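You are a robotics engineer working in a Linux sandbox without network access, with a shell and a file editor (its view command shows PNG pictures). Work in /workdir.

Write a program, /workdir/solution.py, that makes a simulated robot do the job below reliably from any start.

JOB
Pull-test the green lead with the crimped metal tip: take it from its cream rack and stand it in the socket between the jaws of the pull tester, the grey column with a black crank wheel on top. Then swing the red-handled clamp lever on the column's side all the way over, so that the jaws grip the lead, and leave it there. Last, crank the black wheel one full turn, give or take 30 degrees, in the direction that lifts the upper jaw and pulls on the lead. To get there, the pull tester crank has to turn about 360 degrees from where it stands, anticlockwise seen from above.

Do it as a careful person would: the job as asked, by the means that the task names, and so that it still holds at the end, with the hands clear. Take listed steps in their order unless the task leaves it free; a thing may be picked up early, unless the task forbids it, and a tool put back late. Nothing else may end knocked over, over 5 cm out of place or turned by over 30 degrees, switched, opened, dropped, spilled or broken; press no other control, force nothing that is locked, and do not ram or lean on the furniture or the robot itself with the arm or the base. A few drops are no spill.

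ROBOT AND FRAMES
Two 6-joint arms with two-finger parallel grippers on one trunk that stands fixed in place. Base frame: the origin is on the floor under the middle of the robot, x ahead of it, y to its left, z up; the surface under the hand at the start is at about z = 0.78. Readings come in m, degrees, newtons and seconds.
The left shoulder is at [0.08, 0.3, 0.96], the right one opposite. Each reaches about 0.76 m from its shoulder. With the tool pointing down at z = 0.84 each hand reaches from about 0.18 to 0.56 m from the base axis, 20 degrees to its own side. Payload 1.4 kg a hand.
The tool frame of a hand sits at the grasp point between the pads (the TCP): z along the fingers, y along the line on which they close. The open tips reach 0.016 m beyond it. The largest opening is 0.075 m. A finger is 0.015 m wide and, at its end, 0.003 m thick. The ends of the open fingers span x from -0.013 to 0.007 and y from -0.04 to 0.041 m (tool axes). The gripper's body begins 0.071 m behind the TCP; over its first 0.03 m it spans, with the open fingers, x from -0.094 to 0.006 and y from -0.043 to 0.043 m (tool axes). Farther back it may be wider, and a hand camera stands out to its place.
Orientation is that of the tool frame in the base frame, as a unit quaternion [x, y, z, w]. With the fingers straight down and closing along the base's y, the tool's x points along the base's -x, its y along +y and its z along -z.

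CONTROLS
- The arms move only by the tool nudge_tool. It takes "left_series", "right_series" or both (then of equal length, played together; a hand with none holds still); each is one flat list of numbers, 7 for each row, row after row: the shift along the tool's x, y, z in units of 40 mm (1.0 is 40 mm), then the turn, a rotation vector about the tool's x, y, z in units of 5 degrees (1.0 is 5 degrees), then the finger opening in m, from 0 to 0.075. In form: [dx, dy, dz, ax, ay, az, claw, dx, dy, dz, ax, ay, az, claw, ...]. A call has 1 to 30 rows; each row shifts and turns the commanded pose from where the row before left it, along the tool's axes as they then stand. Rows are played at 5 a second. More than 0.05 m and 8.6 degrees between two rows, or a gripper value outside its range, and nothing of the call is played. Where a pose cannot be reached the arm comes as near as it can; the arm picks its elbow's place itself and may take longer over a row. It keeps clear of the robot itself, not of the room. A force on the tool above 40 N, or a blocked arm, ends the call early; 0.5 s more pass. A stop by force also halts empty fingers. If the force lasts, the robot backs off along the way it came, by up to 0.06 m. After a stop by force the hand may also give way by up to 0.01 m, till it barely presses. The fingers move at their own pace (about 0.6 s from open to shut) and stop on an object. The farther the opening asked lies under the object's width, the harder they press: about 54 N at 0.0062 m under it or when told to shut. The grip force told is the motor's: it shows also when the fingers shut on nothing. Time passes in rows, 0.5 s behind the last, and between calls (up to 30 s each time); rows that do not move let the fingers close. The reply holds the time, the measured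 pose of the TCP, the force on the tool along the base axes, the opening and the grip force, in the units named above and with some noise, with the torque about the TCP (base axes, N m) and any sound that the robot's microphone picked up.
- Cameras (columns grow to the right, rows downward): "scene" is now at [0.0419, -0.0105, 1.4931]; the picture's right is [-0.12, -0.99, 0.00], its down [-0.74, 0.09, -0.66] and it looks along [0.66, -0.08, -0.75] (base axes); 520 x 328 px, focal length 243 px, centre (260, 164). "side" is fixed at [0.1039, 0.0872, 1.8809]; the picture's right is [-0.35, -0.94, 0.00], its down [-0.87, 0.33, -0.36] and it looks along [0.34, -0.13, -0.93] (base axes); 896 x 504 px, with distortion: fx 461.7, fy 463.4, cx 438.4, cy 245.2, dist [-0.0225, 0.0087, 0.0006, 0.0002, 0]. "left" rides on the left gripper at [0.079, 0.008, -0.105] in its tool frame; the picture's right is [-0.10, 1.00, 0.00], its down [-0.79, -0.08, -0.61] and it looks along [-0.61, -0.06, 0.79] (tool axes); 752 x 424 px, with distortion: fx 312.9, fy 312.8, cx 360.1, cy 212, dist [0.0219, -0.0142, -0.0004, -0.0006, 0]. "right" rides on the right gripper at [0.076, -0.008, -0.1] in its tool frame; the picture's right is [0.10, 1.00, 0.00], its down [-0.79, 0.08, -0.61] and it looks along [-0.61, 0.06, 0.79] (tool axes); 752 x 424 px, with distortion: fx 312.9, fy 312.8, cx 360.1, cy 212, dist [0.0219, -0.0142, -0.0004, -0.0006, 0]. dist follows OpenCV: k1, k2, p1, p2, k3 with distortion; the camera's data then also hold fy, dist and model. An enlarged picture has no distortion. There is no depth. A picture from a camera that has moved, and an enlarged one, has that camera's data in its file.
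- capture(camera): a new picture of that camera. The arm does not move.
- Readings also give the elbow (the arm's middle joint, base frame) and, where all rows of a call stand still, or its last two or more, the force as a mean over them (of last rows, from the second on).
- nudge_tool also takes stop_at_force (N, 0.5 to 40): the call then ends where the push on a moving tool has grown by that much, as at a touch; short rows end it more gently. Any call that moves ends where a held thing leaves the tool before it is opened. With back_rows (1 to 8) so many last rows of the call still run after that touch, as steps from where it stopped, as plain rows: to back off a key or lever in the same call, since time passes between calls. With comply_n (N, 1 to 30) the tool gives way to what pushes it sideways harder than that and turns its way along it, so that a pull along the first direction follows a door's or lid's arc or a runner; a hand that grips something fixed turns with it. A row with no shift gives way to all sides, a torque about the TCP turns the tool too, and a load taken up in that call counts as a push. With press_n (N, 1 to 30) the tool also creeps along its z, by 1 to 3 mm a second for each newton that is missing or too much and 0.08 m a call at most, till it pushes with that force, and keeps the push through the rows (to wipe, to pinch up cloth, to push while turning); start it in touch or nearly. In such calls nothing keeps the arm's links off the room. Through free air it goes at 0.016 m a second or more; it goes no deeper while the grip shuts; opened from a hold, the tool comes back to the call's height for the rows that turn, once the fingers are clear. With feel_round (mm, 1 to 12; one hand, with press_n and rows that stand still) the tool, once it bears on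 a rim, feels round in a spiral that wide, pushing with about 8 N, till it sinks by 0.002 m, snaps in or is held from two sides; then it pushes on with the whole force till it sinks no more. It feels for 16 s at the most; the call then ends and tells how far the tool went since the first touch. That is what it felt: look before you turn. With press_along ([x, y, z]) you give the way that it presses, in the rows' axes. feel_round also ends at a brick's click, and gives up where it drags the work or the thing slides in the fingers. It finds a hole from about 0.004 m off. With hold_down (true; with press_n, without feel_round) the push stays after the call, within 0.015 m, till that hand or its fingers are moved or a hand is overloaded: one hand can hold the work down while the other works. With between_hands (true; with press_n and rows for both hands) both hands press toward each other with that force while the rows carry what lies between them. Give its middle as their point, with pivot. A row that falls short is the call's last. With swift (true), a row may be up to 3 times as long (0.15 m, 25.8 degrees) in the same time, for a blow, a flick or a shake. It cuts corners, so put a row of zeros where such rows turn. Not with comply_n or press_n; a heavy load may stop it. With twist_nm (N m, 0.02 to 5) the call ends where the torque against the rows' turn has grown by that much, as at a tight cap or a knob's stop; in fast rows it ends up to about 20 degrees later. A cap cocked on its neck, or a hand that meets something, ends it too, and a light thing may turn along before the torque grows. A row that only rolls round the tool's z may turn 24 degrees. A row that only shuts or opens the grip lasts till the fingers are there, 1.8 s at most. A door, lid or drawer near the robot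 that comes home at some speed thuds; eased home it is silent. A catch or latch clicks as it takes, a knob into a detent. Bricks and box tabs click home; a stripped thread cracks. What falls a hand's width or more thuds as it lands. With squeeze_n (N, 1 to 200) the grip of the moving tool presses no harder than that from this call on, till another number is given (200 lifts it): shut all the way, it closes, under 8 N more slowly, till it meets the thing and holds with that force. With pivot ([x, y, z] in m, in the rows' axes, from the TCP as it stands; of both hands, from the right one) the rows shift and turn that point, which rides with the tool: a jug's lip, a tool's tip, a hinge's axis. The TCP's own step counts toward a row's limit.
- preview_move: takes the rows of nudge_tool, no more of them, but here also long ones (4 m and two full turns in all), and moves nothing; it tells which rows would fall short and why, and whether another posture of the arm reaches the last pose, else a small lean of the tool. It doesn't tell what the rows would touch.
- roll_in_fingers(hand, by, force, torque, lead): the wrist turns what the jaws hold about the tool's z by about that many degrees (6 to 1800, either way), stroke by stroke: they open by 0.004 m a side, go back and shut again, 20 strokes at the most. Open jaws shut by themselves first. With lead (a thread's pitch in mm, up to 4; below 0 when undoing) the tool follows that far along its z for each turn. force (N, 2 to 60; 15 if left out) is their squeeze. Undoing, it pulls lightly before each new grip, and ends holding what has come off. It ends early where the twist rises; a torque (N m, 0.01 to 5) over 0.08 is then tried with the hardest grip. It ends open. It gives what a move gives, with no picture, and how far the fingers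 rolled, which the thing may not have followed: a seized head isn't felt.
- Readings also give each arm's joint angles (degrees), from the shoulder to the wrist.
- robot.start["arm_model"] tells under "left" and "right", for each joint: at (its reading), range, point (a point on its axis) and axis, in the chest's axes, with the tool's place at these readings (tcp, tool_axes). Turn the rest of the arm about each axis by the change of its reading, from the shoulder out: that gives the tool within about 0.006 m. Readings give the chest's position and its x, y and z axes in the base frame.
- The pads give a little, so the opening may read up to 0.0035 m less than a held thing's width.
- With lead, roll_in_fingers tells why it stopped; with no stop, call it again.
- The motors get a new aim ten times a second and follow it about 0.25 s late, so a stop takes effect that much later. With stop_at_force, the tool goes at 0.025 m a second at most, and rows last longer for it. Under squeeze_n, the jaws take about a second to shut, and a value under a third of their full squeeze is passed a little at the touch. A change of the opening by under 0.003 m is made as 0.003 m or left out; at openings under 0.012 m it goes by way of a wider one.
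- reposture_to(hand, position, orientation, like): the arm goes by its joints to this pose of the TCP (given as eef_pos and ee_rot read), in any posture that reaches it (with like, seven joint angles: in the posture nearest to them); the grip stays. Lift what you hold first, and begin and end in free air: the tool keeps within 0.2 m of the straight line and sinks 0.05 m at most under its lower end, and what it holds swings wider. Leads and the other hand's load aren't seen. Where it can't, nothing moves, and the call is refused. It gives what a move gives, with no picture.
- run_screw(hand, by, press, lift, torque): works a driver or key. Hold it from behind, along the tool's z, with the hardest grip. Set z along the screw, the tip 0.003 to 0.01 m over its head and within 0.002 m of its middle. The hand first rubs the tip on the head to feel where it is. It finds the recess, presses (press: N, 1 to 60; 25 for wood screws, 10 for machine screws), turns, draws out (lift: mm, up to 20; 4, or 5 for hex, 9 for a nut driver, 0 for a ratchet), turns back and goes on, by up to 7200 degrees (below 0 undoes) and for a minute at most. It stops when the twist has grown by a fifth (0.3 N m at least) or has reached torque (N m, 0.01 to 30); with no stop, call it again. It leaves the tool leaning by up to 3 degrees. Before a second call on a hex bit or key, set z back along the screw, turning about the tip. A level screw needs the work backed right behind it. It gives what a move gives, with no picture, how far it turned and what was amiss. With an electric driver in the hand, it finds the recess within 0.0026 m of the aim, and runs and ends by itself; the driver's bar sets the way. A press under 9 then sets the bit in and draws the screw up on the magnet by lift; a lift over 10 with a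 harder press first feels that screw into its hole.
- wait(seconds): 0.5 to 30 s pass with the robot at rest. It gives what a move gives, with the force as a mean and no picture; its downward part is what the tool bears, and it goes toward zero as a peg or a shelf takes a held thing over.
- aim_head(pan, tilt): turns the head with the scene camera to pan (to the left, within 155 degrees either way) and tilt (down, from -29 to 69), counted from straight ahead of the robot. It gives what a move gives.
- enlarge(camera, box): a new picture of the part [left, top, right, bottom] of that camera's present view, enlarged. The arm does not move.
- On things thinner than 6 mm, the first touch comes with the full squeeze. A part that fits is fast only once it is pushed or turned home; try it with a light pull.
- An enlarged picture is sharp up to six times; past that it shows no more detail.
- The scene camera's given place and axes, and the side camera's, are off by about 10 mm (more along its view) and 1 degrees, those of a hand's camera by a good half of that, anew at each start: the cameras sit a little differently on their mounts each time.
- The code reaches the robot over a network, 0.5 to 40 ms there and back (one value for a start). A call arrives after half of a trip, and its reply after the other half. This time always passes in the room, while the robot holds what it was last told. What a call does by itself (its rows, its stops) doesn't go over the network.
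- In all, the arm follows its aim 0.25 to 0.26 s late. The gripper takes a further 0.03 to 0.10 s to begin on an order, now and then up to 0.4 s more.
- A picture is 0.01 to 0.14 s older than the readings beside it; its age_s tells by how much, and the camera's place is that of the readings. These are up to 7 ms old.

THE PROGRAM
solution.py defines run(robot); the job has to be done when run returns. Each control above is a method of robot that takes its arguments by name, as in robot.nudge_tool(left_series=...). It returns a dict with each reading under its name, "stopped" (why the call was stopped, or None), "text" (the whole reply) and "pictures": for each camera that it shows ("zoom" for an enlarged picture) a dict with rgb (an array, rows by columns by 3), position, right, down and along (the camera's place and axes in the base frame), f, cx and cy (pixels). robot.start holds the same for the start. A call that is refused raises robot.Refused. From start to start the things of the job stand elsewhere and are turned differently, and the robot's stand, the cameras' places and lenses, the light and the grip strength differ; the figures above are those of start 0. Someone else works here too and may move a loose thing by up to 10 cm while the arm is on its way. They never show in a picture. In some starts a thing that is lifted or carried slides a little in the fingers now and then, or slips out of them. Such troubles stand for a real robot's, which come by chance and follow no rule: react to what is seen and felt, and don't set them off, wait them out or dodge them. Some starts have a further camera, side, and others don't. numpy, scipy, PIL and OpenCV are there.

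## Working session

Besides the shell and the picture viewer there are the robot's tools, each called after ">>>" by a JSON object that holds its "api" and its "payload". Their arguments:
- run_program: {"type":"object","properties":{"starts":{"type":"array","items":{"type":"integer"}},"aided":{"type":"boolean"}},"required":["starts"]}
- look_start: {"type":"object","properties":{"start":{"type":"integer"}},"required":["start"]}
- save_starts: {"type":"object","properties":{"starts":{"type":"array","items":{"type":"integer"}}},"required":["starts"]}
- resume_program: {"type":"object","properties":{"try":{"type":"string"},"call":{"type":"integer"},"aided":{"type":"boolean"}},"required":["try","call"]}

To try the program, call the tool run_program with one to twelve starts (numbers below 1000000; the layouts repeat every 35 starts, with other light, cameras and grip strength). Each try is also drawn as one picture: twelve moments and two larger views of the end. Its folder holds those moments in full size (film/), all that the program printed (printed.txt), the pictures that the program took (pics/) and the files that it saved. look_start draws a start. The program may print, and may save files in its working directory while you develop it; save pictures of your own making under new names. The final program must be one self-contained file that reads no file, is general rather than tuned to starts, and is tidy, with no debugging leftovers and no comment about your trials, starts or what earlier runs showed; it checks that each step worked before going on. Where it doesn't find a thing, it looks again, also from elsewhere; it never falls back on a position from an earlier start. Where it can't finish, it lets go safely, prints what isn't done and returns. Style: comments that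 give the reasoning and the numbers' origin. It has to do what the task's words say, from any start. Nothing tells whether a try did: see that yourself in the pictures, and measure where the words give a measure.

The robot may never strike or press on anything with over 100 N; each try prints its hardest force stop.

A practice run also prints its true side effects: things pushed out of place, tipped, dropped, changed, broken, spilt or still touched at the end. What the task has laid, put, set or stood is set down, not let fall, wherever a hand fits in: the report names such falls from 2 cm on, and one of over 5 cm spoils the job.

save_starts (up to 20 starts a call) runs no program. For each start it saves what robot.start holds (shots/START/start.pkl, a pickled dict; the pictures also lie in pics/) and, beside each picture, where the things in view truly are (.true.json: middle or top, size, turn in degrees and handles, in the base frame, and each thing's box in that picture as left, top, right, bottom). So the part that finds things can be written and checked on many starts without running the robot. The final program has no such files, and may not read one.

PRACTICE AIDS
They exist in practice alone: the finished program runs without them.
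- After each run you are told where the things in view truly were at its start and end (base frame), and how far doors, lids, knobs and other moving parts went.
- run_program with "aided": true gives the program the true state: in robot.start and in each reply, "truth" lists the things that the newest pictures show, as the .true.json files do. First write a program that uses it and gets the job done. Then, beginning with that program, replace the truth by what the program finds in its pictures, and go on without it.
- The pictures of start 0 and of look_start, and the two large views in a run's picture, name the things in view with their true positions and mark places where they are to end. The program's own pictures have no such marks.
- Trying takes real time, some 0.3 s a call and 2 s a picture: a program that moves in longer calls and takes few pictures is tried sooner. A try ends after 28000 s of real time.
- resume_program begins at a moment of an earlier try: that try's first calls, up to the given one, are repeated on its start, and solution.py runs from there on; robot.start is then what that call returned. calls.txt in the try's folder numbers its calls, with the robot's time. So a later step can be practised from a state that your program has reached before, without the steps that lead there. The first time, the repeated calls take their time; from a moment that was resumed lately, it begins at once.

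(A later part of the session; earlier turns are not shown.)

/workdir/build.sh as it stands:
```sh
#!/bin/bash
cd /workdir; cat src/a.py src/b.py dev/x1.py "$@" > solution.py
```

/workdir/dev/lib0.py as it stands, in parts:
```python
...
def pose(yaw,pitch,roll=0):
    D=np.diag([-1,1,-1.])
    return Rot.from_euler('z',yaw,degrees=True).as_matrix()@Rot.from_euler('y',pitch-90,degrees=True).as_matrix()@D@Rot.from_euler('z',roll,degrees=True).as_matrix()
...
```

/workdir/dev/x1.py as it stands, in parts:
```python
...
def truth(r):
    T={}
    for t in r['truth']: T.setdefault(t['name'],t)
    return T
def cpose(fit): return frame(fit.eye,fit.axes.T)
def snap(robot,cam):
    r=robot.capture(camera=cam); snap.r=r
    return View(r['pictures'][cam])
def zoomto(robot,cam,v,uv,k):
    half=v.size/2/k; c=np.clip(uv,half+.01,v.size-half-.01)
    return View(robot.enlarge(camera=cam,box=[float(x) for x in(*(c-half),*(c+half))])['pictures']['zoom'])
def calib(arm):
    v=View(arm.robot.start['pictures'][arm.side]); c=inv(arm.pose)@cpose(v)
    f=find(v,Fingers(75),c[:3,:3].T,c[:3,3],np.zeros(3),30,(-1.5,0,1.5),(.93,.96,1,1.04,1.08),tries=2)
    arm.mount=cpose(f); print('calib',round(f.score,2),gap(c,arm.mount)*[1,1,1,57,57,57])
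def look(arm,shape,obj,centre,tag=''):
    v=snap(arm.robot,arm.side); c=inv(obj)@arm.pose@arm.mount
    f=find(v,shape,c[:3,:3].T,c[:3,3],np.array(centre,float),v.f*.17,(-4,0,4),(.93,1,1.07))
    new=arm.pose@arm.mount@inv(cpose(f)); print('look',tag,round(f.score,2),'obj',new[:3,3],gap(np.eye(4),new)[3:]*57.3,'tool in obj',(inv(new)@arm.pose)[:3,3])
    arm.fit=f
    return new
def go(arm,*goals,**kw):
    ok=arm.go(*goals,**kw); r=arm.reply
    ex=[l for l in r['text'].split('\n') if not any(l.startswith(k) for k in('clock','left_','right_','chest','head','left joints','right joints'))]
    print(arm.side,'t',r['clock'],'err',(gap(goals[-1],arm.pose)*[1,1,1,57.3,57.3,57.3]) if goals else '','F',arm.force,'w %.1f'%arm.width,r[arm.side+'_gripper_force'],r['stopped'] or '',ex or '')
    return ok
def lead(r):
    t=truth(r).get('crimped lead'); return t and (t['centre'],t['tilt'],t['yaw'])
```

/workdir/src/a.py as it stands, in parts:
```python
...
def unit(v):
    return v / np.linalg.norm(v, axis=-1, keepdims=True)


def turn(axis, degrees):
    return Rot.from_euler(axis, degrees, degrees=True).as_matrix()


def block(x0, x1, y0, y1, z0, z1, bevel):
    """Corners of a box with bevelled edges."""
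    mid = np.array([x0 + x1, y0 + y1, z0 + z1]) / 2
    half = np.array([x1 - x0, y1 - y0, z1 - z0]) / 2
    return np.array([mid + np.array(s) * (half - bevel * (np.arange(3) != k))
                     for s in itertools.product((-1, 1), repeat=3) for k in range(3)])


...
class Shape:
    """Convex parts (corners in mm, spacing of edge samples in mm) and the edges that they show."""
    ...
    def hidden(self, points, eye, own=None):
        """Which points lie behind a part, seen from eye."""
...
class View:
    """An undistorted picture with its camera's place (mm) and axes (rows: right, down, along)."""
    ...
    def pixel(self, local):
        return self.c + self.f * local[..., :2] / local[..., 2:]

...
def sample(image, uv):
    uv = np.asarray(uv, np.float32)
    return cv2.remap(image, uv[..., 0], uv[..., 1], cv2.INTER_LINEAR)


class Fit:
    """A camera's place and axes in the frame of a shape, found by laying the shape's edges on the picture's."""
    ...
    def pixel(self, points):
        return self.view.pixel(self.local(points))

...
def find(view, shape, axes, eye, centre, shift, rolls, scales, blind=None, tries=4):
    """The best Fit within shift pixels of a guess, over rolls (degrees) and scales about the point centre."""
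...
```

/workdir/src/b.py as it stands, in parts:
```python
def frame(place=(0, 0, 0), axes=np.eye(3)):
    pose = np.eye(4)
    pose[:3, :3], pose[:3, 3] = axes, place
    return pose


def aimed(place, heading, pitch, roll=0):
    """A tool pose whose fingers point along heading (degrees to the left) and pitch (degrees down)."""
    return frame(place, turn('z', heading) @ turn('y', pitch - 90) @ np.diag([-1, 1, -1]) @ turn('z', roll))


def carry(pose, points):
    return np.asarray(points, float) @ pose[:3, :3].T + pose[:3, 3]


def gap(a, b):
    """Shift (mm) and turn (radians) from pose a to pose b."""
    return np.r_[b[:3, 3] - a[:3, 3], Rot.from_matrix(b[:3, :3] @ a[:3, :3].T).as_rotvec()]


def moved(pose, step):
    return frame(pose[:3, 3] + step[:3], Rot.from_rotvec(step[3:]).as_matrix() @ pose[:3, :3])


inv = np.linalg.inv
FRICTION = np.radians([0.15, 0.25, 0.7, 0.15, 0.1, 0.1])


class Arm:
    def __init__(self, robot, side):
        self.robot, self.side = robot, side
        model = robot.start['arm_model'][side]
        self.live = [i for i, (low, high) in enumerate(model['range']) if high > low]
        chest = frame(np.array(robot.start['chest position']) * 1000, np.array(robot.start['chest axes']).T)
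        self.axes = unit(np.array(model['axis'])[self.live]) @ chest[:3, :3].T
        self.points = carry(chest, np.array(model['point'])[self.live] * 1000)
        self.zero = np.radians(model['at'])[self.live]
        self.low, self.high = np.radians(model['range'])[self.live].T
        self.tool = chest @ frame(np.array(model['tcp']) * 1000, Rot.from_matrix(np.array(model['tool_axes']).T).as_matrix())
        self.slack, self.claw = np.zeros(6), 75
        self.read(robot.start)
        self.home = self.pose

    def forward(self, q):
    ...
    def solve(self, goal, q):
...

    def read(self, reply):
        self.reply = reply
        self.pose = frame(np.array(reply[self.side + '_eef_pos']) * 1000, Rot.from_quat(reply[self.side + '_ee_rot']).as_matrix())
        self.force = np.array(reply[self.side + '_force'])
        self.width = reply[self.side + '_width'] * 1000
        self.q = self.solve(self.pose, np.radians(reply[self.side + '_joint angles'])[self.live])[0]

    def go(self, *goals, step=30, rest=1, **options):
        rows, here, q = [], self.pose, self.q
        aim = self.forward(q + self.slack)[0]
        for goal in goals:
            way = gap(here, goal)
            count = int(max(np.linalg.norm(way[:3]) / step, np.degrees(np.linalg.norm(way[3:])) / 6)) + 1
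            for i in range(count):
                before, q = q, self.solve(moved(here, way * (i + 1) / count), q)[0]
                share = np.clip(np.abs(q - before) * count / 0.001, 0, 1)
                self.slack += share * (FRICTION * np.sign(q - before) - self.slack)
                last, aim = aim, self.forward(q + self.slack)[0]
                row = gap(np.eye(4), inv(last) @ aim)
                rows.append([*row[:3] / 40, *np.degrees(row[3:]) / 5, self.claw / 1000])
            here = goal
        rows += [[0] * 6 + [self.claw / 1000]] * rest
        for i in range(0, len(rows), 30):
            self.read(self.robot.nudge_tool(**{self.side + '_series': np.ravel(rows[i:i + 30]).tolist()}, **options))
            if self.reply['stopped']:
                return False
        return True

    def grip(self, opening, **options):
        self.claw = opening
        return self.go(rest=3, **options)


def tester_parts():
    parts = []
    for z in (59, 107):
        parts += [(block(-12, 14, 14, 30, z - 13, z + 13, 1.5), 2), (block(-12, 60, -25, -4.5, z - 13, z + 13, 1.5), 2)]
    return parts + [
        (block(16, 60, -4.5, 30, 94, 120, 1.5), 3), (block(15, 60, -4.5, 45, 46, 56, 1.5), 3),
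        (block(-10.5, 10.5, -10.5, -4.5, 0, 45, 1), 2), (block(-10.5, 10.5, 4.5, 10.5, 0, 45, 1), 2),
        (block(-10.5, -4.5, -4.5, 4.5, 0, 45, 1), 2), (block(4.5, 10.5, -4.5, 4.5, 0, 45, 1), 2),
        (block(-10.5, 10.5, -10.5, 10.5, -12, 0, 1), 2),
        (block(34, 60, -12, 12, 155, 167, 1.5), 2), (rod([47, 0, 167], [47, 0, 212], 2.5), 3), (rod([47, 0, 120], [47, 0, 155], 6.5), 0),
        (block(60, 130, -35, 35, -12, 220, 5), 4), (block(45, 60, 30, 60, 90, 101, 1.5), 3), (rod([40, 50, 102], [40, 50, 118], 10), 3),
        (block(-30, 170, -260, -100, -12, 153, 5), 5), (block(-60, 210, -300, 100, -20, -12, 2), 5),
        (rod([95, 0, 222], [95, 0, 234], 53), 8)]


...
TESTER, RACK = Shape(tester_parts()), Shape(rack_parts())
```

View /tmp/m.png

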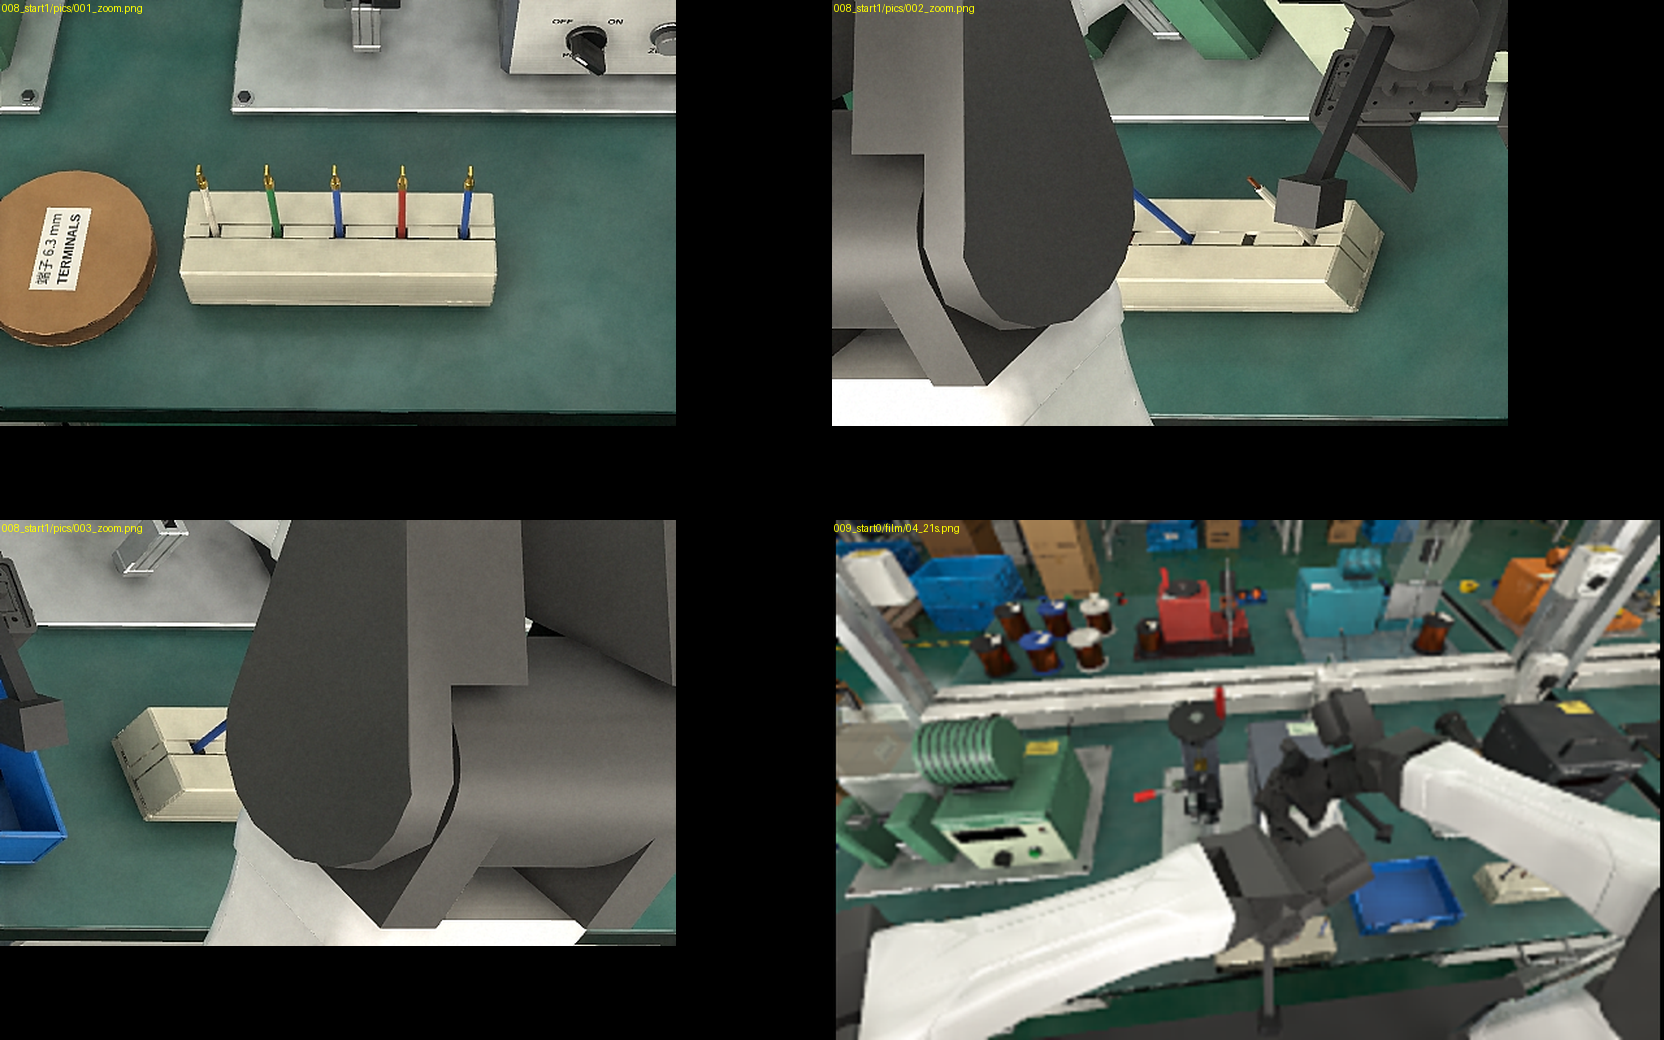

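```bash
cd /workdir; python3 - <<'EOF'
s=open('src/b.py').read()
a=s.index("    def go(self"); b=s.index("def tester_parts")
s=s[:a]+'''    def go(self, *goals, step=30, rest=2, **options):
        rows = []
        for goal in goals:
            start, way = self.aim, gap(self.aim, goal)
            count = int(max(np.linalg.norm(way[:3]) / step, np.degrees(np.linalg.norm(way[3:])) / 6)) + 1
            for i in range(count):
                last, self.aim = self.aim, moved(start, way * (i + 1) / count)
                row = gap(np.eye(4), inv(last) @ self.aim)
                rows.append([*row[:3] / 40, *np.degrees(row[3:]) / 5, self.claw / 1000])
        rows += [[0] * 6 + [self.claw / 1000]] * rest
        for i in range(0, len(rows), 30):
            self.read(self.robot.nudge_tool(**{self.side + '_series': np.ravel(rows[i:i + 30]).tolist()}, **options))
            if self.reply['stopped']:
                self.aim = self.pose
                return False
        return True

    def shift(self, way, **options):
        return self.go(frame(way) @ self.aim, **options)

    def grip(self, opening, **options):
        self.claw = opening
        return self.go(rest=4, **options)

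    def lower(self, point, goal, stride=4):
        for _ in range(30):
            miss = goal - carry(self.pose, point)
            if miss[2] > -1:
                break
            self.shift([*0.7 * miss[:2], np.clip(0.6 * miss[2], -stride, -1)], step=2, rest=1)
        return miss


'''+s[b:]
s=s.replace("self.slack, self.claw = np.zeros(6), 75","self.claw = 75").replace("self.home = self.pose","self.home = self.aim = self.pose").replace("FRICTION = np.radians([0.15, 0.25, 0.7, 0.15, 0.1, 0.1])\n","")
s+='''

def trace(fit, foot, neck, reach):
    """The green sleeve near the line from foot to neck: two points of it, moved across the line of sight, and how much of it shows."""
    rgb = fit.view.rgb.astype(np.float32)
    green = np.clip(rgb[..., 1] - np.maximum(rgb[..., 0], rgb[..., 2]), 0, None)
    share = 0
    for cell in (reach / 40, 0.05):
        across = unit(np.cross(neck - foot, fit.eye - neck))
        t = np.linspace(0.03, 0.97, 90)
        middle = foot + t[:, None] * (neck - foot)
        uv = fit.pixel(middle)
        seen = ((uv > 2) & (uv < fit.view.size - 3)).all(1) & ~fit.solid.hidden(middle, fit.eye)
        if seen.sum() < 10:
            return foot, neck, 0
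        t, middle = t[seen], middle[seen]
        d = np.arange(-40, 41) * cell

        def band(low, high):
            offsets = d[:, None] + np.linspace(low, high, 9)
            uv = fit.pixel(middle[:, None] + offsets.reshape(-1, 1) * across)
            return sample(green, uv).reshape(len(t), len(d), -1).mean(2)

        core = band(-2, 2)
        ridge = np.clip(core - np.maximum(band(-4.2, -2.5), band(2.5, 4.2)), 0, None)
        ends = np.mgrid[:81, :81].reshape(2, -1).T
        cells = np.rint(ends[:, :1] * (1 - t) + ends[:, 1:] * t).astype(int)
        best = np.sqrt(ridge)[np.arange(len(t)), cells].sum(1).argmax()
        foot, neck = foot + d[ends[best, 0]] * across, neck + d[ends[best, 1]] * across
        pick = np.arange(len(t)), cells[best]
        share = np.mean(ridge[pick] > np.maximum(6, 0.25 * core[pick]))
    return foot, neck, share


def collar(fit, foot, neck, reach):
    """The point of the near surface at which the green sleeve gives way to brass, or None."""
    along = unit(neck - foot)
    across = unit(np.cross(along, fit.eye - neck))
    s = np.arange(-reach - 4, reach + 4, 0.1)
    line = neck + s[:, None] * along + 2.5 * np.cross(across, along)
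    rgb = sample(fit.view.rgb.astype(np.float32), fit.pixel(line[:, None] + np.linspace(-1.5, 1.5, 7)[:, None] * across)).mean(1)
    mean = np.array([np.convolve(c, np.ones(40) / 40, 'valid') for c in rgb.T]).T
    below, above = mean[:-40], mean[40:]
    worth = (below[:, 1] - below[:, 0]) - (above[:, 1] - above[:, 0])
    i = worth.argmax()
    green = below[i, 1] > 1.2 * max(below[i, 0], below[i, 2])
    brass = above[i, 0] > above[i, 1] > 1.2 * above[i, 2]
    return line[i + 40] if green and brass else None
'''
open('src/b.py','w').write(s)
EOF
cat >> dev/x1.py <<'EOF'
NONE=Shape([(block(1000,1001,0,1,0,1,.1),.5)])
def sub(robot,cam,fit,centre,k):
    z=zoomto(robot,cam,fit.view,fit.pixel(centre),k)
    f=Fit(z,fit.shape,z.axes@fit.view.axes.T@fit.axes,fit.eye); return f
def standing(fit,foot,height,solid):
    fit.solid=solid; foot=np.array(foot,float)
    a,b,share=trace(fit,foot,foot+[0,0,98.5],8); c=collar(fit,a,b,12)
    if c is None: print('no collar',share); return None
    ray=c-fit.eye; p=fit.eye+ray*(height-fit.eye[2])/ray[2]; p+=2.5*unit(ray*[1,1,0])
    print('standing',a,b,round(share,2),p); return p
EOF
cat > dev/e7.py <<'EOF'
def run(robot):
    T=truth(robot.start); S=np.array(T['pull tester lead socket']['top'])*1000; G=np.array(T['crimped lead']['centre'])*1000
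    L=Arm(robot,'left'); R=Arm(robot,'right'); calib(L)
    rack=frame([G[0],G[1]-40,780]); tester=frame(S); p=48
    while L.solve(aimed(S+[5,0,200],0,p+2),L.q)[1]>.5: p-=2
    print('pitch',p)
    L.claw=24
    go(L,aimed(L.pose[:3,3]+[0,0,100],0,78),rack@aimed([-7,40,126+70],0,p))
    rack=look(L,RACK,rack,[0,0,70]); standing(L.fit,[0,40,8],106.5,NONE)
    A=np.array([4.5,0,16])
    tool=aimed([0,0,0],0,p); tool[:3,3]=np.array([0,40,126-9])-tool[:3,:3]@A
    go(L,rack@frame([0,0,25])@tool)
    rack=look(L,RACK,rack,[0,0,70]); n=standing(L.fit,[0,40,8],106.5,NONE)
    print('miss',L.lower(A,carry(rack,[0,40,117])))
    rack=look(L,RACK,rack,[0,0,70]); standing(L.fit,[0,40,8],106.5,NONE); print('tip',carry(inv(rack)@L.pose,A))
    L.claw=0; go(L,rest=4)
    rack=look(L,RACK,rack,[0,0,70]);print(lead(snap.r)); standing(L.fit,[0,40,8],106.5,NONE)
    hold=inv(L.pose)@rack@frame([0,40,8])
    go(L,frame(rack[:3,2]*80)@L.aim,step=10)
    go(L,tester@frame([-70,4.5,70])@inv(hold))
    tester=look(L,TESTER,tester,[30,0,100]);print(lead(snap.r))
    go(L,tester@frame([-45,4.5,68])@inv(hold))
    go(R,aimed(R.pose[:3,3]+[0,0,100],0,78),aimed(S+[-120,-150,210],60,50))
    tester=look(L,TESTER,tester,[30,0,100]);print(lead(snap.r))
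    look(R,TESTER,frame(S),[30,0,100]) if setattr(R,'mount',inv(R.home)@cpose(View(robot.start['pictures']['right']))) is None else 0
    g=inv(tester)@L.pose@hold; foot,neck=carry(g,[[0,0,0],[0,0,98.5]]); print('guess',foot,neck)
    planes=[]
    for f in(L.fit,R.fit,sub(robot,'right',R.fit,(foot+neck)/2,2)):
        f.solid=TESTER; a,b,share=trace(f,foot,neck,10); print(a,b,share,collar(f,a,b,12)); nn=unit(np.cross(a-f.eye,b-f.eye)); planes.append((nn,nn@f.eye))
    N=np.array([planes[0][0],planes[2][0],[0,0,1]]); foot,neck=[np.linalg.solve(N,[planes[0][1],planes[2][1],z]) for z in(foot[2],neck[2])]
    c=collar(L.fit,foot,neck,12); up=unit(neck-foot); neck=neck+up*((c-neck)@up); foot=neck-98.5*up; print('stereo',foot,neck)
    x=unit(np.cross(g[:3,1],up)); hold=inv(L.pose)@tester@frame(foot,np.c_[x,np.cross(up,x),up])
    lean=turn('x',-1.5)
    go(L,tester@frame([0,3,68],lean)@inv(hold),step=8)
    def see():
        nonlocal tester
        tester=look(L,TESTER,tester,[30,0,100]); f=L.fit; f.solid=TESTER
        foot,neck=carry(inv(tester)@L.pose@hold,[[0,0,0],[0,0,98.5]]); a,b,sh=trace(f,foot,neck,6); print('  at',foot,neck,'seen',a,b,round(sh,2),lead(snap.r))
    see()
    print('miss',L.lower(hold[:3,3],carry(tester,[0,0,52]))); see()
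    print('miss',L.lower(hold[:3,3],carry(tester,[0,0,38]),3)); see()
    print('miss',L.lower(hold[:3,3],carry(tester,[0,0,14]))); see()
    L.claw=16; go(L,rest=4)
    tester=look(L,TESTER,tester,[30,0,100]); standing(L.fit,[0,0,0],98.5,TESTER); print(lead(snap.r))
    go(L,frame([-30,0,40])@L.aim); go(R,aimed(R.home[:3,3]+[0,0,100],0,78))
    tester=look(L,TESTER,tester,[30,0,100]); standing(L.fit,[0,0,0],98.5,TESTER); print(lead(snap.r))
    # lever
    def lev(a,up=0): return aimed(np.array([40,50,110+up])+turn('z',104.5+a)@[66,0,0],-55+a*45/70,45)
    L.claw=34; go(L,tester@frame([-20,0,0])@lev(0,70),tester@lev(0,45))
    tester=look(L,TESTER,tester,[30,0,100])
    print('miss',L.lower(np.zeros(3),(tester@lev(0))[:3,3],8))
    tester=look(L,TESTER,tester,[30,0,100]); off=gap(tester@lev(0),L.aim)
    for a in range(10,100,10):
        go(L,moved(tester@lev(a),off),step=6); t=truth(L.reply); d=carry(inv(tester),L.pose[:3,3])-[40,50,110]
        print('   lever',a,t.get('pull tester clamp lever',{}).get('now'),'hand angle %.1f r %.1f z %.1f'%(np.degrees(np.arctan2(d[1],d[0]))%360-104.5,np.hypot(*d[:2]),d[2]))
    look(L,TESTER,tester,[30,0,100])
    go(L,moved(tester@lev(70),off),step=6); go(L,frame([0,0,60])@L.aim)
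    tester=look(L,TESTER,tester,[30,0,100]); standing(L.fit,[0,0,0],98.5,TESTER); print(lead(snap.r))
EOF
./build.sh dev/e7.py
```

```text
(no output)
```

>>> {"api": "run_program", "payload": {"starts": [0], "aided": true}}

```text
start 0: the program ran to its end; ended at 109 s after 76 calls; force stops 0; side effects: puller clamp was not taken as far as it goes; picture: runs/012_start0/film.png
truly, at the start (base frame, m): crimped lead middle [0.267, -0.04, 0.847], turned -180.0 degrees; pull tester lead socket top [0.51, 0.02, 0.8], turned -90.0 degrees; pull tester clamp lever middle [0.541, 0.106, 0.91], turned to 0.0 degrees (shut 0.0, open 70.0); pull tester crank middle [0.605, 0.015, 1.032], turned to -0.0 degrees (shut 0.0, open 360.0); parts bin middle [0.33, -0.33, 0.802], turned -90.0 degrees; terminal reel middle [0.33, 0.22, 0.791], turned -1.0 degrees; bare lead middle [0.33, 0.42, 0.847], turned 0.0 degrees; crimped lead middle [0.267, -0.16, 0.847], turned 180.0 degrees; crimping machine start button middle [0.471, 0.349, 0.843], slid to -0.0 (shut 0.0, open 0.004); crimped lead middle [0.267, -0.12, 0.847], turned 180.0 degrees; pull tester zero button middle [0.471, -0.195, 0.843], slid to -0.0 (shut 0.0, open 0.004); crimping machine power switch middle [0.468, 0.407, 0.84], turned to -0.0 degrees (shut 0.0, open 90.0); bare lead middle [0.33, 0.5, 0.847], turned 0.0 degrees; lead rack middle [0.33, 0.5, 0.804], turned -90.0 degrees; sleeved lead middle [0.33, -0.52, 0.847], turned 0.0 degrees; crimped lead middle [0.267, -0.08, 0.847], turned 180.0 degrees
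truly, at the end (base frame, m): crimped lead middle [0.508, 0.021, 0.859], turned -180.0 degrees; pull tester lead socket top [0.51, 0.02, 0.8], turned -90.0 degrees; pull tester clamp lever middle [0.541, 0.106, 0.91], turned to -0.0 degrees (shut 0.0, open 70.0); pull tester crank middle [0.605, 0.015, 1.032], turned to -0.0 degrees (shut 0.0, open 360.0); pull tester upper jaw middle [0.511, 0.042, 0.907], slid to 0.0 (shut 0.0, open 0.018); pull tester lead nut middle [0.557, 0.02, 0.961], slid to -0.0 (shut 0.0, open 0.04); pull tester pulling head middle [0.541, 0.019, 0.907], slid to 0.0 (shut 0.0, open 0.042); pull tester lower jaw middle [0.511, 0.042, 0.859], slid to 0.0 (shut 0.0, open 0.018); parts bin middle [0.33, -0.33, 0.802], turned -90.0 degrees; crimped lead middle [0.267, -0.16, 0.847], turned 180.0 degrees; crimped lead middle [0.267, -0.12, 0.847], turned 180.0 degrees; pull tester zero button middle [0.471, -0.195, 0.843], slid to -0.0 (shut 0.0, open 0.004); pull tester power switch middle [0.468, -0.137, 0.84], turned to -0.0 degrees (shut 0.0, open 90.0); crimped lead middle [0.267, 0.0, 0.847], turned 180.0 degrees; crimped lead middle [0.267, -0.08, 0.847], turned 180.0 degrees; sleeved lead middle [0.33, -0.52, 0.847], turned 0.0 degrees
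truly, parts that move: pull tester clamp lever turns from 0 (shut) to 70 (open) degrees: 0 at the start, 0 to 0.1 on the way, -0 at the end; pull tester crank turns from 0 (shut) to 360 (open) degrees: -0 at the start, -0 to -0 on the way, -0 at the end; crimping machine start button slides from 0 (shut) to 4 (open) mm: -0 at the start, -0 to -0 on the way, -0 at the end; pull tester zero button slides from 0 (shut) to 4 (open) mm: -0 at the start, -0 to -0 on the way, -0 at the end; crimping machine power switch turns from 0 (shut) to 90 (open) degrees: -0 at the start, -0 to -0 on the way, -0 at the end; pull tester power switch turns from 0 (shut) to 90 (open) degrees: -0 at the start, -0 to -0 on the way, -0 at the end; pull tester upper jaw slides from 0 (shut) to 18 (open) mm: 0 at the start, 0 to 0 on the way, 0 at the end; pull tester lower jaw slides from 0 (shut) to 18 (open) mm: 0 at the start, 0 to 0 on the way, 0 at the end
2.5   4.2 111.4] seen [-2.   1.4 12.9] [ -2.6   4.2 111.4] 1.0 ([0.509, 0.023, 0.872], 2, -179.0)
left t 65.3 err  F [-3.4  3.3  0.5] w 15.9 0.1  
look  0.35 obj [509.3  36.1 793.1] [ 4.   3.3 -2.7] tool in obj [ -9.7   4.9 136. ]
standing [0.1 1.1 0. ] [ 0.1  0.7 98.5] 1.0 [-2.4  1.  98.5]
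([0.51, 0.021, 0.859], 1, -180.0)
left t 67.8 err [ 2.7 -0.9 -4.2  0.2  0.4 -0.2] F [ 1.6 -1.2 -1. ] w 15.9 0.0  
right t 71.0 err [ 2.7  1.8  0.9  0.1 -0.6  0.5] F [0.8 1.  1.1] w 75.1 0.0  
look  0.39 obj [507.9  37.7 792.2] [ 3.9  3.3 -2.8] tool in obj [-37.3   2.9 166. ]
standing [ 0.1  1.3 -0. ] [ 0.1  0.8 98.5] 1.0 [-2.3  1.  98.5]
([0.508, 0.021, 0.859], 0, -180.0)
left t 75.5 err [-4.7 -2.2  2.5  0.3  0.6  0.3] F [-4.7 -0.6 -1.5] w 33.9 0.0  
look  0.31 obj [506.1  28.8 790.6] [ 1.8  1.9 -2.7] tool in obj [ 24.1 115.  162.2]
miss [ 0.3  0.5 -0. ]
look  0.29 obj [506.4  25.3 790.3] [ 1.9  2.  -2.9] tool in obj [ 22.2 117.  110.2]
left t 93.5 err [ 6.   6.1 -3.1  0.7 -0.5  0.7] F [5.9 0.4 0.1] w 33.9 0.7  
   lever 10 0.0 hand angle 4.5 r 73.3 z -11.2
left t 94.8 err [14.4 13.3 -1.1  1.4 -1.8  1.6] F [ 7.5  0.8 -0.4] w 34.2 1.4  
   lever 20 0.0 hand angle 5.5 r 76.0 z -9.2
left t 96.1 err [22.9 19.6 -1.   2.5 -3.6  2.7] F [11.   2.3 -2.2] w 34.5 2.9  
   lever 30 0.1 hand angle 6.2 r 75.6 z -9.0
left t 97.5 err [13.8 27.1 -1.8  4.  -1.8  3.8] F [ 4.2  3.4 -1.2] w 34.2 1.9  
   lever 40 0.0 hand angle 17.8 r 81.7 z -10.3
left t 98.8 err [ 1.   2.7 -2.7  0.7  0.1 -0.1] F [ 0.4 -0.5 -2.1] w 33.9 0.0  
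   lever 50 -0.0 hand angle 46.3 r 69.9 z -10.9
left t 100.1 err [ 0.8  2.2 -0.2  0.   0.1 -0.2] F [ 0.   0.5 -0.2] w 33.9 0.0  
   lever 60 -0.0 hand angle 56.2 r 69.2 z -8.4
left t 101.4 err [ 1.   0.8  4.2 -0.2 -0.5 -0.3] F [-2.6  3.1 -0.5] w 33.9 0.0  
   lever 70 -0.0 hand angle 66.8 r 68.0 z -3.9
left t 102.7 err [ 1.5  1.8  3.9 -0.3 -0.4 -0.5] F [-3.   3.  -1.1] w 33.9 0.0  
   lever 80 -0.0 hand angle 75.6 r 66.8 z -4.2
left t 104.1 err [-0.1  1.9  4.7 -0.1 -0.3 -0.6] F [-4.1  4.   0.5] w 33.9 0.1  
   lever 90 -0.0 hand angle 85.3 r 67.6 z -3.5
look  0.28 obj [508.4  32.6 788.9] [ 4.2  3.7 -2.7] tool in obj [-31.4  35.6 105.9]
left t 107.3 err [-0.1 -1.2 -1.6  0.2  0.4  0.3] F [ 3.1 -3.2 -1.3] w 33.9 0.0  
left t 108.8 err [ 1.  -0.8 -4.9  0.2  0.4  0.3] F [ 0.5 -0.5 -3. ] w 33.9 0.1  
look  0.37 obj [507.5  36.5 786.9] [ 3.7  3.  -2.5] tool in obj [-32.4  54.5 158.5]
standing [0. 0. 0.] [-0.2 -0.4 98.5] 1.0 [-2.5  1.  98.5]
([0.508, 0.021, 0.859], 0, -180.0)
```

```bash
cd /workdir; head -50 runs/012_start0/printed.txt | cut -c1-170; ls runs/012_start0/pics/*.png | xargs -n1 basename | tr '\n' ' '
```

```text
calib 0.61 [ 0.7  2.   1.1 -0.2  0.1  0.7]
pitch 48
left t 4.4 err [-1.2  1.8 -1.5 -0.2  0.2 -0.3] F [ 0.6  3.2 -1.2] w 23.5 0.1  
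look  0.44 obj [272.  -51.  776.7] [ 5.2  2.  -2.6] tool in obj [-21.1  29.8 195.2]
standing [ 0.  39.7  8. ] [ -0.   40.1 106.5] 1.0 [ -0.1  40.1 106.5]
left t 6.6 err [-2.9  0.7  3.8 -0.1 -0.5 -0. ] F [-1.   3.   0.5] w 23.5 0.0  
look  0.51 obj [272.  -53.4 776. ] [ 5.2  2.3 -2.4] tool in obj [-11.2  43.4 161. ]
standing [ 0. 40.  8.] [  0.   40.  106.5] 1.0 [ -0.4  40.1 106.5]
miss [-0.4  0.1 -0.8]
look  0.48 obj [272.3 -56.8 776.2] [ 5.   2.1 -2.6] tool in obj [ -7.4  42.9 132.2]
standing [ 0. 40.  8.] [  0.   40.  106.5] 0.73 [ -0.3  40.1 106.5]
tip [  0.2  42.9 117.4]
left t 20.4 err  F [-0.4 -0.8  1.4] w 0.9 54.4  
look  0.43 obj [272.2 -56.6 775.9] [ 5.   2.2 -2.7] tool in obj [ -7.5  42.1 131.9]
([0.267, -0.038, 0.847], 0, -180.0)
standing [ 0.1 41.6  8. ] [  0.2  42.  106.5] 0.73 [ -0.1  42.  106.5]
left t 24.1 err [ 1.   1.  -4.   0.6  0.1 -0.2] F [-0.4  0.7 -1.3] w 0.9 54.3  
left t 26.2 err [-3.   2.5  0.2  0.4  0.4  0.2] F [-2.6  3.3 -0.4] w 0.9 54.1  
look  0.34 obj [509.3  42.2 789.1] [ 4.4  3.1 -2.4] tool in obj [-90.4  -1.3 200.9]
([0.431, 0.015, 0.936], 5, -177.0)
left t 28.9 err [-2.2 -1.2  2.8 -0.2 -0.6  0. ] F [-3.6  3.1 -1. ] w 0.9 54.2  
right t 32.8 err [-3.1 -2.  -0.6 -0.4  0.8 -0.6] F [-2.9 -1.5 -3.1] w 75.1 0.0  
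look  0.37 obj [507.8  41.9 791.1] [ 4.1  3.3 -2.5] tool in obj [-53.9   4.9 192.6]
([0.465, 0.025, 0.928], 1, -180.0)
look  0.3 obj [506.2  41.4 787.4] [ 1.5  2.8 -0.7] tool in obj [-127.9 -169.   220.6]
guess [-44.6   2.9  68.8] [-46.    2.8 167.3]
[-44.4   4.7  68.8] [-45.8   4.9 167.3] 1.0 [-48.3   5.1 167.2]
[-45.5   3.3  68.8] [-47.4   3.6 167.3] 0.9777777777777777 [-48.5   1.3 167.6]
[-45.7   3.4  68.8] [-47.3   3.5 167.3] 1.0 [-48.4   1.2 167.9]
stereo [-45.1   4.8  69. ] [-46.6   5.  167.5]
left t 37.6 err [-2.5 -1.5  3.5 -0.3 -0.5  0.3] F [-4.9  2.7 -1.7] w 0.9 53.9  
look  0.41 obj [507.4  42.5 793.5] [ 3.9  3.4 -2.5] tool in obj [ -9.1   3.4 192.8]
  at [-1.1  0.1 69.1] [ -2.1   2.8 167.6] seen [-1.1  0.2 69.1] [ -2.1   2.8 167.6] 1.0 ([0.509, 0.022, 0.928], 2, -179.0)
miss [ 0.1 -0.2 -0.5]
look  0.41 obj [507.4  39.6 793.4] [ 3.9  3.3 -2.6] tool in obj [ -7.6   5.8 176.2]
  at [-0.3  3.  52.5] [ -0.7   5.3 151. ] seen [-0.3  3.  52.5] [ -0.7   5.3 151. ] 1.0 ([0.51, 0.024, 0.911], 1, -179.0)
miss [ 0.4  0.1 -0.3]
look  0.39 obj [507.5  37.7 793.4] [ 3.9  3.3 -2.9] tool in obj [ -8.    4.7 161.7]
  at [-0.6  1.8 38. ] [ -1.1   4.2 136.5] seen [-0.6  1.9 38. ] [ -1.1   4.2 136.5] 1.0 ([0.51, 0.023, 0.897], 1, -179.0)
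miss [0.6 0.5 1.1]
look  0.36 obj [508.8  35.5 793.2] [ 3.8  3.3 -2.8] tool in obj [ -9.5   4.8 136.6]
  at [-2.   1.6 12.9] [ -2.5   4.2 111.4] seen [-2.   1.4 12.9] [ -2.6   4.2 111.4] 1.0 ([0.509, 0.023, 0.872], 2, -179.0)
left t 65.3 err  F [-3.4  3.3  0.5] w 15.9 0.1  
look  0.35 obj [509.3  36.1 793.1] [ 4.   3.3 -2.7] tool in obj [ -9.7   4.9 136. ]
standing [0.1 1.1 0. ] [ 0.1  0.7 98.5] 1.0 [-2.4  1.  98.5]
([0.51, 0.021, 0.859], 1, -180.0)
left t 67.8 err [ 2.7 -0.9 -4.2  0.2  0.4 -0.2] F [ 1.6 -1.2 -1. ] w 15.9 0.0  
right t 71.0 err [ 2.7  1.8  0.9  0.1 -0.6  0.5] F [0.8 1.  1.1] w 75.1 0.0  
look  0.39 obj [507.9  37.7 792.2] [ 3.9  3.3 -2.8] tool in obj [-37.3   2.9 166. ]
standing [ 0.1  1.3 -0. ] [ 0.1  0.8 98.5] 1.0 [-2.3  1.  98.5]
000_left.png 000_right.png 000_scene.png 000_side.png 002_left.png 005_left.png 016_left.png 018_left.png 022_left.png 026_left.png 027_right.png 028_zoom.png 030_left.png 037_left.png 046_left.png 055_left.png 058_left.png 062_left.png 064_left.png 077_left.png 089_left.png 093_left.png 
```

```bash
cd /workdir; python3 - <<'EOF'
s=open('src/b.py').read()
a=s.index("    def read(self"); b=s.index("def tester_parts")
s=s[:a]+'''    def read(self, reply):
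        self.reply = reply
        self.reading = frame(np.array(reply[self.side + '_eef_pos']) * 1000, Rot.from_quat(reply[self.side + '_ee_rot']).as_matrix())
        self.force = np.array(reply[self.side + '_force'])
        self.width = reply[self.side + '_width'] * 1000
        self.q = np.radians(reply[self.side + '_joint angles'])[self.live]

    @property
    def pose(self):
        return frame(self.offset) @ self.reading @ self.twist

    def as_read(self, pose):
        return frame(-self.offset) @ pose @ self.twist.T

    def correct(self, pose):
        self.offset = pose[:3, 3] - self.reading[:3, 3]
        self.twist = frame(axes=self.reading[:3, :3].T @ pose[:3, :3])

    def play(self, aims, step=30, rest=2, **options):
        rows = []
        for aim in aims:
            start, way = self.aim, gap(self.aim, aim)
            count = int(max(np.linalg.norm(way[:3]) / step, np.degrees(np.linalg.norm(way[3:])) / 6)) + 1
            for i in range(count):
                last, self.aim = self.aim, moved(start, way * (i + 1) / count)
                row = gap(np.eye(4), inv(last) @ self.aim)
                rows.append([*row[:3] / 40, *np.degrees(row[3:]) / 5, self.claw / 1000])
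        rows += [[0] * 6 + [self.claw / 1000]] * rest
        for i in range(0, len(rows), 30):
            self.read(self.robot.nudge_tool(**{self.side + '_series': np.ravel(rows[i:i + 30]).tolist()}, **options))
            if self.reply['stopped']:
                self.aim = self.reading
                return False
        return True

    def go(self, *goals, **options):
        return self.play([self.as_read(goal) for goal in goals], **options)

    def shift(self, way, **options):
        return self.play([frame(way) @ self.aim], **options)

    def grip(self, opening, **options):
        self.claw = opening
        return self.play([], rest=4, **options)

    def lower(self, point, goal, stride=4):
        for _ in range(30):
            miss = goal - carry(self.pose, point)
            if miss[2] > -1:
                break
            self.shift([*0.7 * miss[:2], np.clip(0.6 * miss[2], -stride, -1)], step=2, rest=1)
        return miss


'''+s[b:]
s=s.replace("self.claw = 75","self.claw, self.offset, self.twist = 75, np.zeros(3), np.eye(4)").replace("self.home = self.aim = self.pose","self.home = self.aim = self.reading")
open('src/b.py','w').write(s)
s=open('dev/x1.py').read()
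a=s.index("def look("); b=s.index("def go(")
s=s[:a]+'''def look(arm,shape,obj,centre,tag=''):
    v=snap(arm.robot,arm.side); c=inv(obj)@arm.pose@arm.mount
    f=find(v,shape,c[:3,:3].T,c[:3,3],np.array(centre,float),v.f*.17,(-4,0,4),(.93,1,1.07))
    arm.correct(obj@cpose(f)@inv(arm.mount)); print('look',tag,round(f.score,2),'off',arm.offset,gap(np.eye(4),arm.twist)[3:]*57.3,'tool in obj',(inv(obj)@arm.pose)[:3,3])
    arm.fit=f
    return obj
LOG=[]
_play=Arm.play
def play(self,*a,**k):
    ok=_play(self,*a,**k); r=self.reply; t=truth(r) if 'truth' in r else {}
    LOG.append(dict(side=self.side,t=r['clock'],aim=self.aim,read=self.reading,pose=self.pose,F=self.force,M=np.array(r[self.side+'_ft_torque']),q=self.q,w=self.width,lever=t.get('pull tester clamp lever',{}).get('now'),crank=t.get('pull tester crank',{}).get('now')))
    import pickle; pickle.dump(LOG,open('log.pkl','wb'))
    return ok
Arm.play=play
'''+s[b:]
open('dev/x1.py','w').write(s)
s=open('dev/e7.py').read()
a=s.index("    L.claw=34")
s=s[:a]+'''    L.claw=40; go(L,tester@frame([-20,0,0])@lev(0,70),tester@lev(0,30))
    tester=look(L,TESTER,tester,[30,0,100])
    go(L,tester@lev(0,4),step=5)
    tester=look(L,TESTER,tester,[30,0,100]); L.grip(0); go(L)
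    base=L.aim
    for d in([15,4,0],[30,8,0],[0,0,0],[0,0,25],[0,0,-25],[0,0,0]):
        L.play([frame(d)@base],step=8); go(L)
    kp=np.array([80,80,80,10,10,10])*1000.
    def angle():
        d=carry(inv(tester),L.pose[:3,3])-[40,50,110]; return np.degrees(np.arctan2(d[1],d[0]))%360-104.5,np.hypot(*d[:2]),d[2]
    F=0
    for k in range(26):
        a=min(angle()[0],70); t=turn('z',194.5+a)@[1,0,0]
        F=min(max(-L.force@t,0),28); a+=7
        g=L.as_read(tester@lev(a)); q=L.solve(g,L.q)[0]; P,J=L.forward(q)
        L.play([moved(g,J@(J[:3].T@(turn('z',194.5+a)@[F,0,0])/kp))],step=8)
        print('   lever',truth(L.reply).get('pull tester clamp lever',{}).get('now'),'cmd %.0f F %.1f'%(a,F),'hand %.1f r %.1f z %.1f'%angle(),L.force,'w %.1f'%L.width,gap(L.aim,L.reading)*[1,1,1,57,57,57],L.reply['stopped'])
        if F>=28 or L.reply['stopped']: break
    snap(robot,'left')
    L.play([L.reading],step=10); L.play([L.reading],step=10); L.grip(34); go(L); L.shift([0,0,60])
    tester=look(L,TESTER,tester,[30,0,100]); standing(L.fit,[0,0,0],98.5,TESTER); print(lead(snap.r))
    # crank: views
    L.claw=50
    go(L,tester@aimed([-40,30,250],-25,30),tester@aimed([10,-5,285],-30,25)); look(L,TESTER,tester,[80,0,200])
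    go(L,tester@aimed([45,-20,285],-30,15)); snap(robot,'left')
    go(L,tester@aimed([92,-43,280],-30,12),step=10); v=snap(robot,'left')
    sv=snap(robot,'scene'); zoomto(robot,'scene',sv,sv.pixel((S+[60,0,230]-sv.eye)@sv.axes.T),3)
'''
s=s.replace("go(L,frame([-30,0,40])@L.aim)","L.shift([-30,0,40])").replace("go(L,frame(rack[:3,2]*80)@L.aim,step=10)","L.shift([0,0,80],step=10)").replace("-55+a*45/70","-60+a*50/70")
open('dev/e8.py','w').write(s)
EOF
./build.sh dev/e8.py
```

```text
(no output)
```

>>> {"api": "run_program", "payload": {"starts": [0], "aided": true}}

```text
start 0: the program ran to its end; ended at 131 s after 97 calls; force stops 1, the hardest at 40 N; side effects: none; picture: runs/013_start0/film.png
truly, at the start (base frame, m): crimped lead middle [0.267, -0.04, 0.847], turned -180.0 degrees; pull tester lead socket top [0.51, 0.02, 0.8], turned -90.0 degrees; pull tester clamp lever middle [0.541, 0.106, 0.91], turned to 0.0 degrees (shut 0.0, open 70.0); pull tester crank middle [0.605, 0.015, 1.032], turned to -0.0 degrees (shut 0.0, open 360.0); parts bin middle [0.33, -0.33, 0.802], turned -90.0 degrees; terminal reel middle [0.33, 0.22, 0.791], turned -1.0 degrees; bare lead middle [0.33, 0.42, 0.847], turned 0.0 degrees; crimped lead middle [0.267, -0.16, 0.847], turned 180.0 degrees; crimping machine start button middle [0.471, 0.349, 0.843], slid to -0.0 (shut 0.0, open 0.004); crimped lead middle [0.267, -0.12, 0.847], turned 180.0 degrees; pull tester zero button middle [0.471, -0.195, 0.843], slid to -0.0 (shut 0.0, open 0.004); crimping machine power switch middle [0.468, 0.407, 0.84], turned to -0.0 degrees (shut 0.0, open 90.0); bare lead middle [0.33, 0.5, 0.847], turned 0.0 degrees; lead rack middle [0.33, 0.5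, 0.804], turned -90.0 degrees; sleeved lead middle [0.33, -0.52, 0.847], turned 0.0 degrees; crimped lead middle [0.267, -0.08, 0.847], turned 180.0 degrees
truly, at the end (base frame, m): crimped lead middle [0.511, 0.018, 0.859], turned 180.0 degrees; pull tester lead socket top [0.51, 0.02, 0.8], turned -90.0 degrees; pull tester clamp lever middle [0.513, 0.074, 0.91], turned to 70.0 degrees (shut 0.0, open 70.0); pull tester crank middle [0.605, 0.015, 1.032], turned to -0.0 degrees (shut 0.0, open 360.0); pull tester lead nut middle [0.557, 0.02, 0.961], slid to -0.0 (shut 0.0, open 0.04); crimped lead middle [0.267, -0.16, 0.847], turned 180.0 degrees; parts bin middle [0.33, -0.33, 0.802], turned -90.0 degrees; pull tester pulling head middle [0.541, 0.019, 0.907], slid to -0.0 (shut 0.0, open 0.042); pull tester upper jaw middle [0.511, 0.028, 0.907], slid to 0.0144 (shut 0.0, open 0.018); crimped lead middle [0.267, -0.12, 0.847], turned 180.0 degrees; pull tester zero button middle [0.471, -0.195, 0.843], slid to -0.0 (shut 0.0, open 0.004); crimped lead middle [0.267, -0.08, 0.847], turned 180.0 degrees; pull tester lower jaw middle [0.511, 0.028, 0.859], slid to 0.0142 (shut 0.0, open 0.018); pull tester power switch middle [0.468, -0.137, 0.84], turned to -0.0 degrees (shut 0.0, open 90.0); lead rack middle [0.267, -0.08, 0.804], turned 90.0 degrees; sleeved lead middle [0.33, -0.52, 0.847], turned 0.0 degrees
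truly, parts that move: pull tester clamp lever turns from 0 (shut) to 70 (open) degrees: 0 at the start, 0 to 70 on the way, 70 at the end; pull tester crank turns from 0 (shut) to 360 (open) degrees: -0 at the start, -0 to -0 on the way, -0 at the end; crimping machine start button slides from 0 (shut) to 4 (open) mm: -0 at the start, -0 to -0 on the way, -0 at the end; pull tester zero button slides from 0 (shut) to 4 (open) mm: -0 at the start, -0 to -0 on the way, -0 at the end; crimping machine power switch turns from 0 (shut) to 90 (open) degrees: -0 at the start, -0 to -0 on the way, -0 at the end; pull tester power switch turns from 0 (shut) to 90 (open) degrees: -0 at the start, -0 to -0 on the way, -0 at the end; pull tester upper jaw slides from 0 (shut) to 18 (open) mm: 0 at the start, 0 to 14.4 on the way, 14.4 at the end; pull tester lower jaw slides from 0 (shut) to 18 (open) mm: 0 at the start, 0 to 14.2 on the way, 14.2 at the end
.3] w 40.0 0.1  
look  0.27 off [-6.8 -1.4  6.7] [-2.3 -2.4 -1.3] tool in obj [ 21.4 114.9 116. ]
left t 84.5 err  F [-5.   1.8 -0.9] w 22.6 54.0  
left t 86.8 err  F [-9.1  3.   1.7] w 22.0 53.9  
left t 89.0 err  F [-12.9   2.4   2.7] w 21.5 54.2  
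left t 91.7 err  F [3.7 2.  3.2] w 21.5 53.7  
left t 94.3 err  F [-6.3 -1.2 -7.1] w 18.3 54.0  
left t 97.6 err  F [-2.2  2.7 12.7] w 18.3 53.9  
left t 100.2 err  F [-11.3   1.1  -0.2] w 18.3 54.0  
   lever 26.7 cmd 19 F 0.0 hand 25.3 r 66.6 z 5.5 [1.2 1.1 3.4] w 18.3 [-6.2 -3.8  5.5 -1.1  1.  -1.8] None
   lever 36.6 cmd 32 F 1.6 hand 36.3 r 66.8 z 5.0 [2.8 1.5 3.9] w 18.3 [ 3.6  4.   7.2  0.1 -0.9 -0.6] None
   lever 45.2 cmd 43 F 2.9 hand 45.0 r 67.4 z 4.9 [1.6 3.  4. ] w 18.3 [ 7.6 13.4  6.6  1.7 -0.9  1.1] None
   lever 52.4 cmd 52 F 3.4 hand 51.9 r 67.6 z 4.8 [1.9 3.3 4.1] w 18.3 [ 6.7 18.9  4.4  2.5 -0.8  2.3] None
   lever 57.7 cmd 59 F 3.8 hand 56.9 r 67.8 z 4.8 [-0.2  4.8  3.1] w 18.3 [ 5.2 24.1  2.2  3.4 -0.6  2.8] None
   lever 62.1 cmd 64 F 4.5 hand 61.1 r 67.7 z 4.9 [-4.2  7.7  1.1] w 18.0 [ 3.9 29.9  0.1  4.2 -0.5  3.9] None
   lever 65.9 cmd 68 F 6.4 hand 65.3 r 67.6 z 4.9 [-4.8  7.4  3.7] w 18.3 [ 2.9 42.2 -4.   6.5  0.2  5.9] None
   lever 69.4 cmd 72 F 6.4 hand 68.6 r 67.7 z 5.4 [-7.2 10.6  1.6] w 18.3 [-0.1 44.  -5.3  7.   0.9  5.9] None
   lever 70.0 cmd 76 F 9.7 hand 70.2 r 67.5 z 5.7 [-7.3 16.7  4.6] w 18.3 [ -2.7  66.8 -12.4  11.3   2.6   6.3] None
   lever 70.0 cmd 77 F 15.9 hand 72.3 r 67.2 z 6.2 [-11.1  22.2   9.6] w 18.3 [ -5.7 105.5 -25.   19.1   5.1   9.8] None
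   lever 70.0 cmd 77 F 21.0 hand 67.3 r 67.7 z 5.9 [ 1.8 -0.1 -1.3] w 18.3 [0. 0. 0. 0. 0. 0.] stopped in row 5 (left hand): the force on the tool passed its limit at 40 N (the readings are from after the stop); the commanded pose is now the measured one
left t 121.7 err  F [0.  0.5 0.9] w 34.2 0.0  ['stops so far: 1, the hardest at 40 N']
look  0.27 off [-8.3 -6.8  8.3] [ 0.5 -3.6 -4.1] tool in obj [-27.8  49.6 170.4]
no collar 0.36538461538461536
([0.511, 0.018, 0.859], 0, 180.0)
left t 126.8 err [-1.9 -1.1  4.3 -2.8  0.3 -0.2] F [-6.4  4.3 -4.4] w 50.2 0.0  ['stops so far: 1, the hardest at 40 N']
look  0.44 off [-15.1  -5.5  11.5] [-0.3 -3.9 -3. ] tool in obj [  1.3  -4.8 292.5]
left t 129.1 err [-2.6 -1.1  7.5 -2.6 -0.2 -0.2] F [-1.7 -0.4  1.4] w 50.2 0.0  ['stops so far: 1, the hardest at 40 N']
left t 131.3 err [-2.3 -2.5  7.  -2.5  0.2 -0.3] F [-3.8  0.9  0. ] w 50.2 0.1  ['stops so far: 1, the hardest at 40 N']
```

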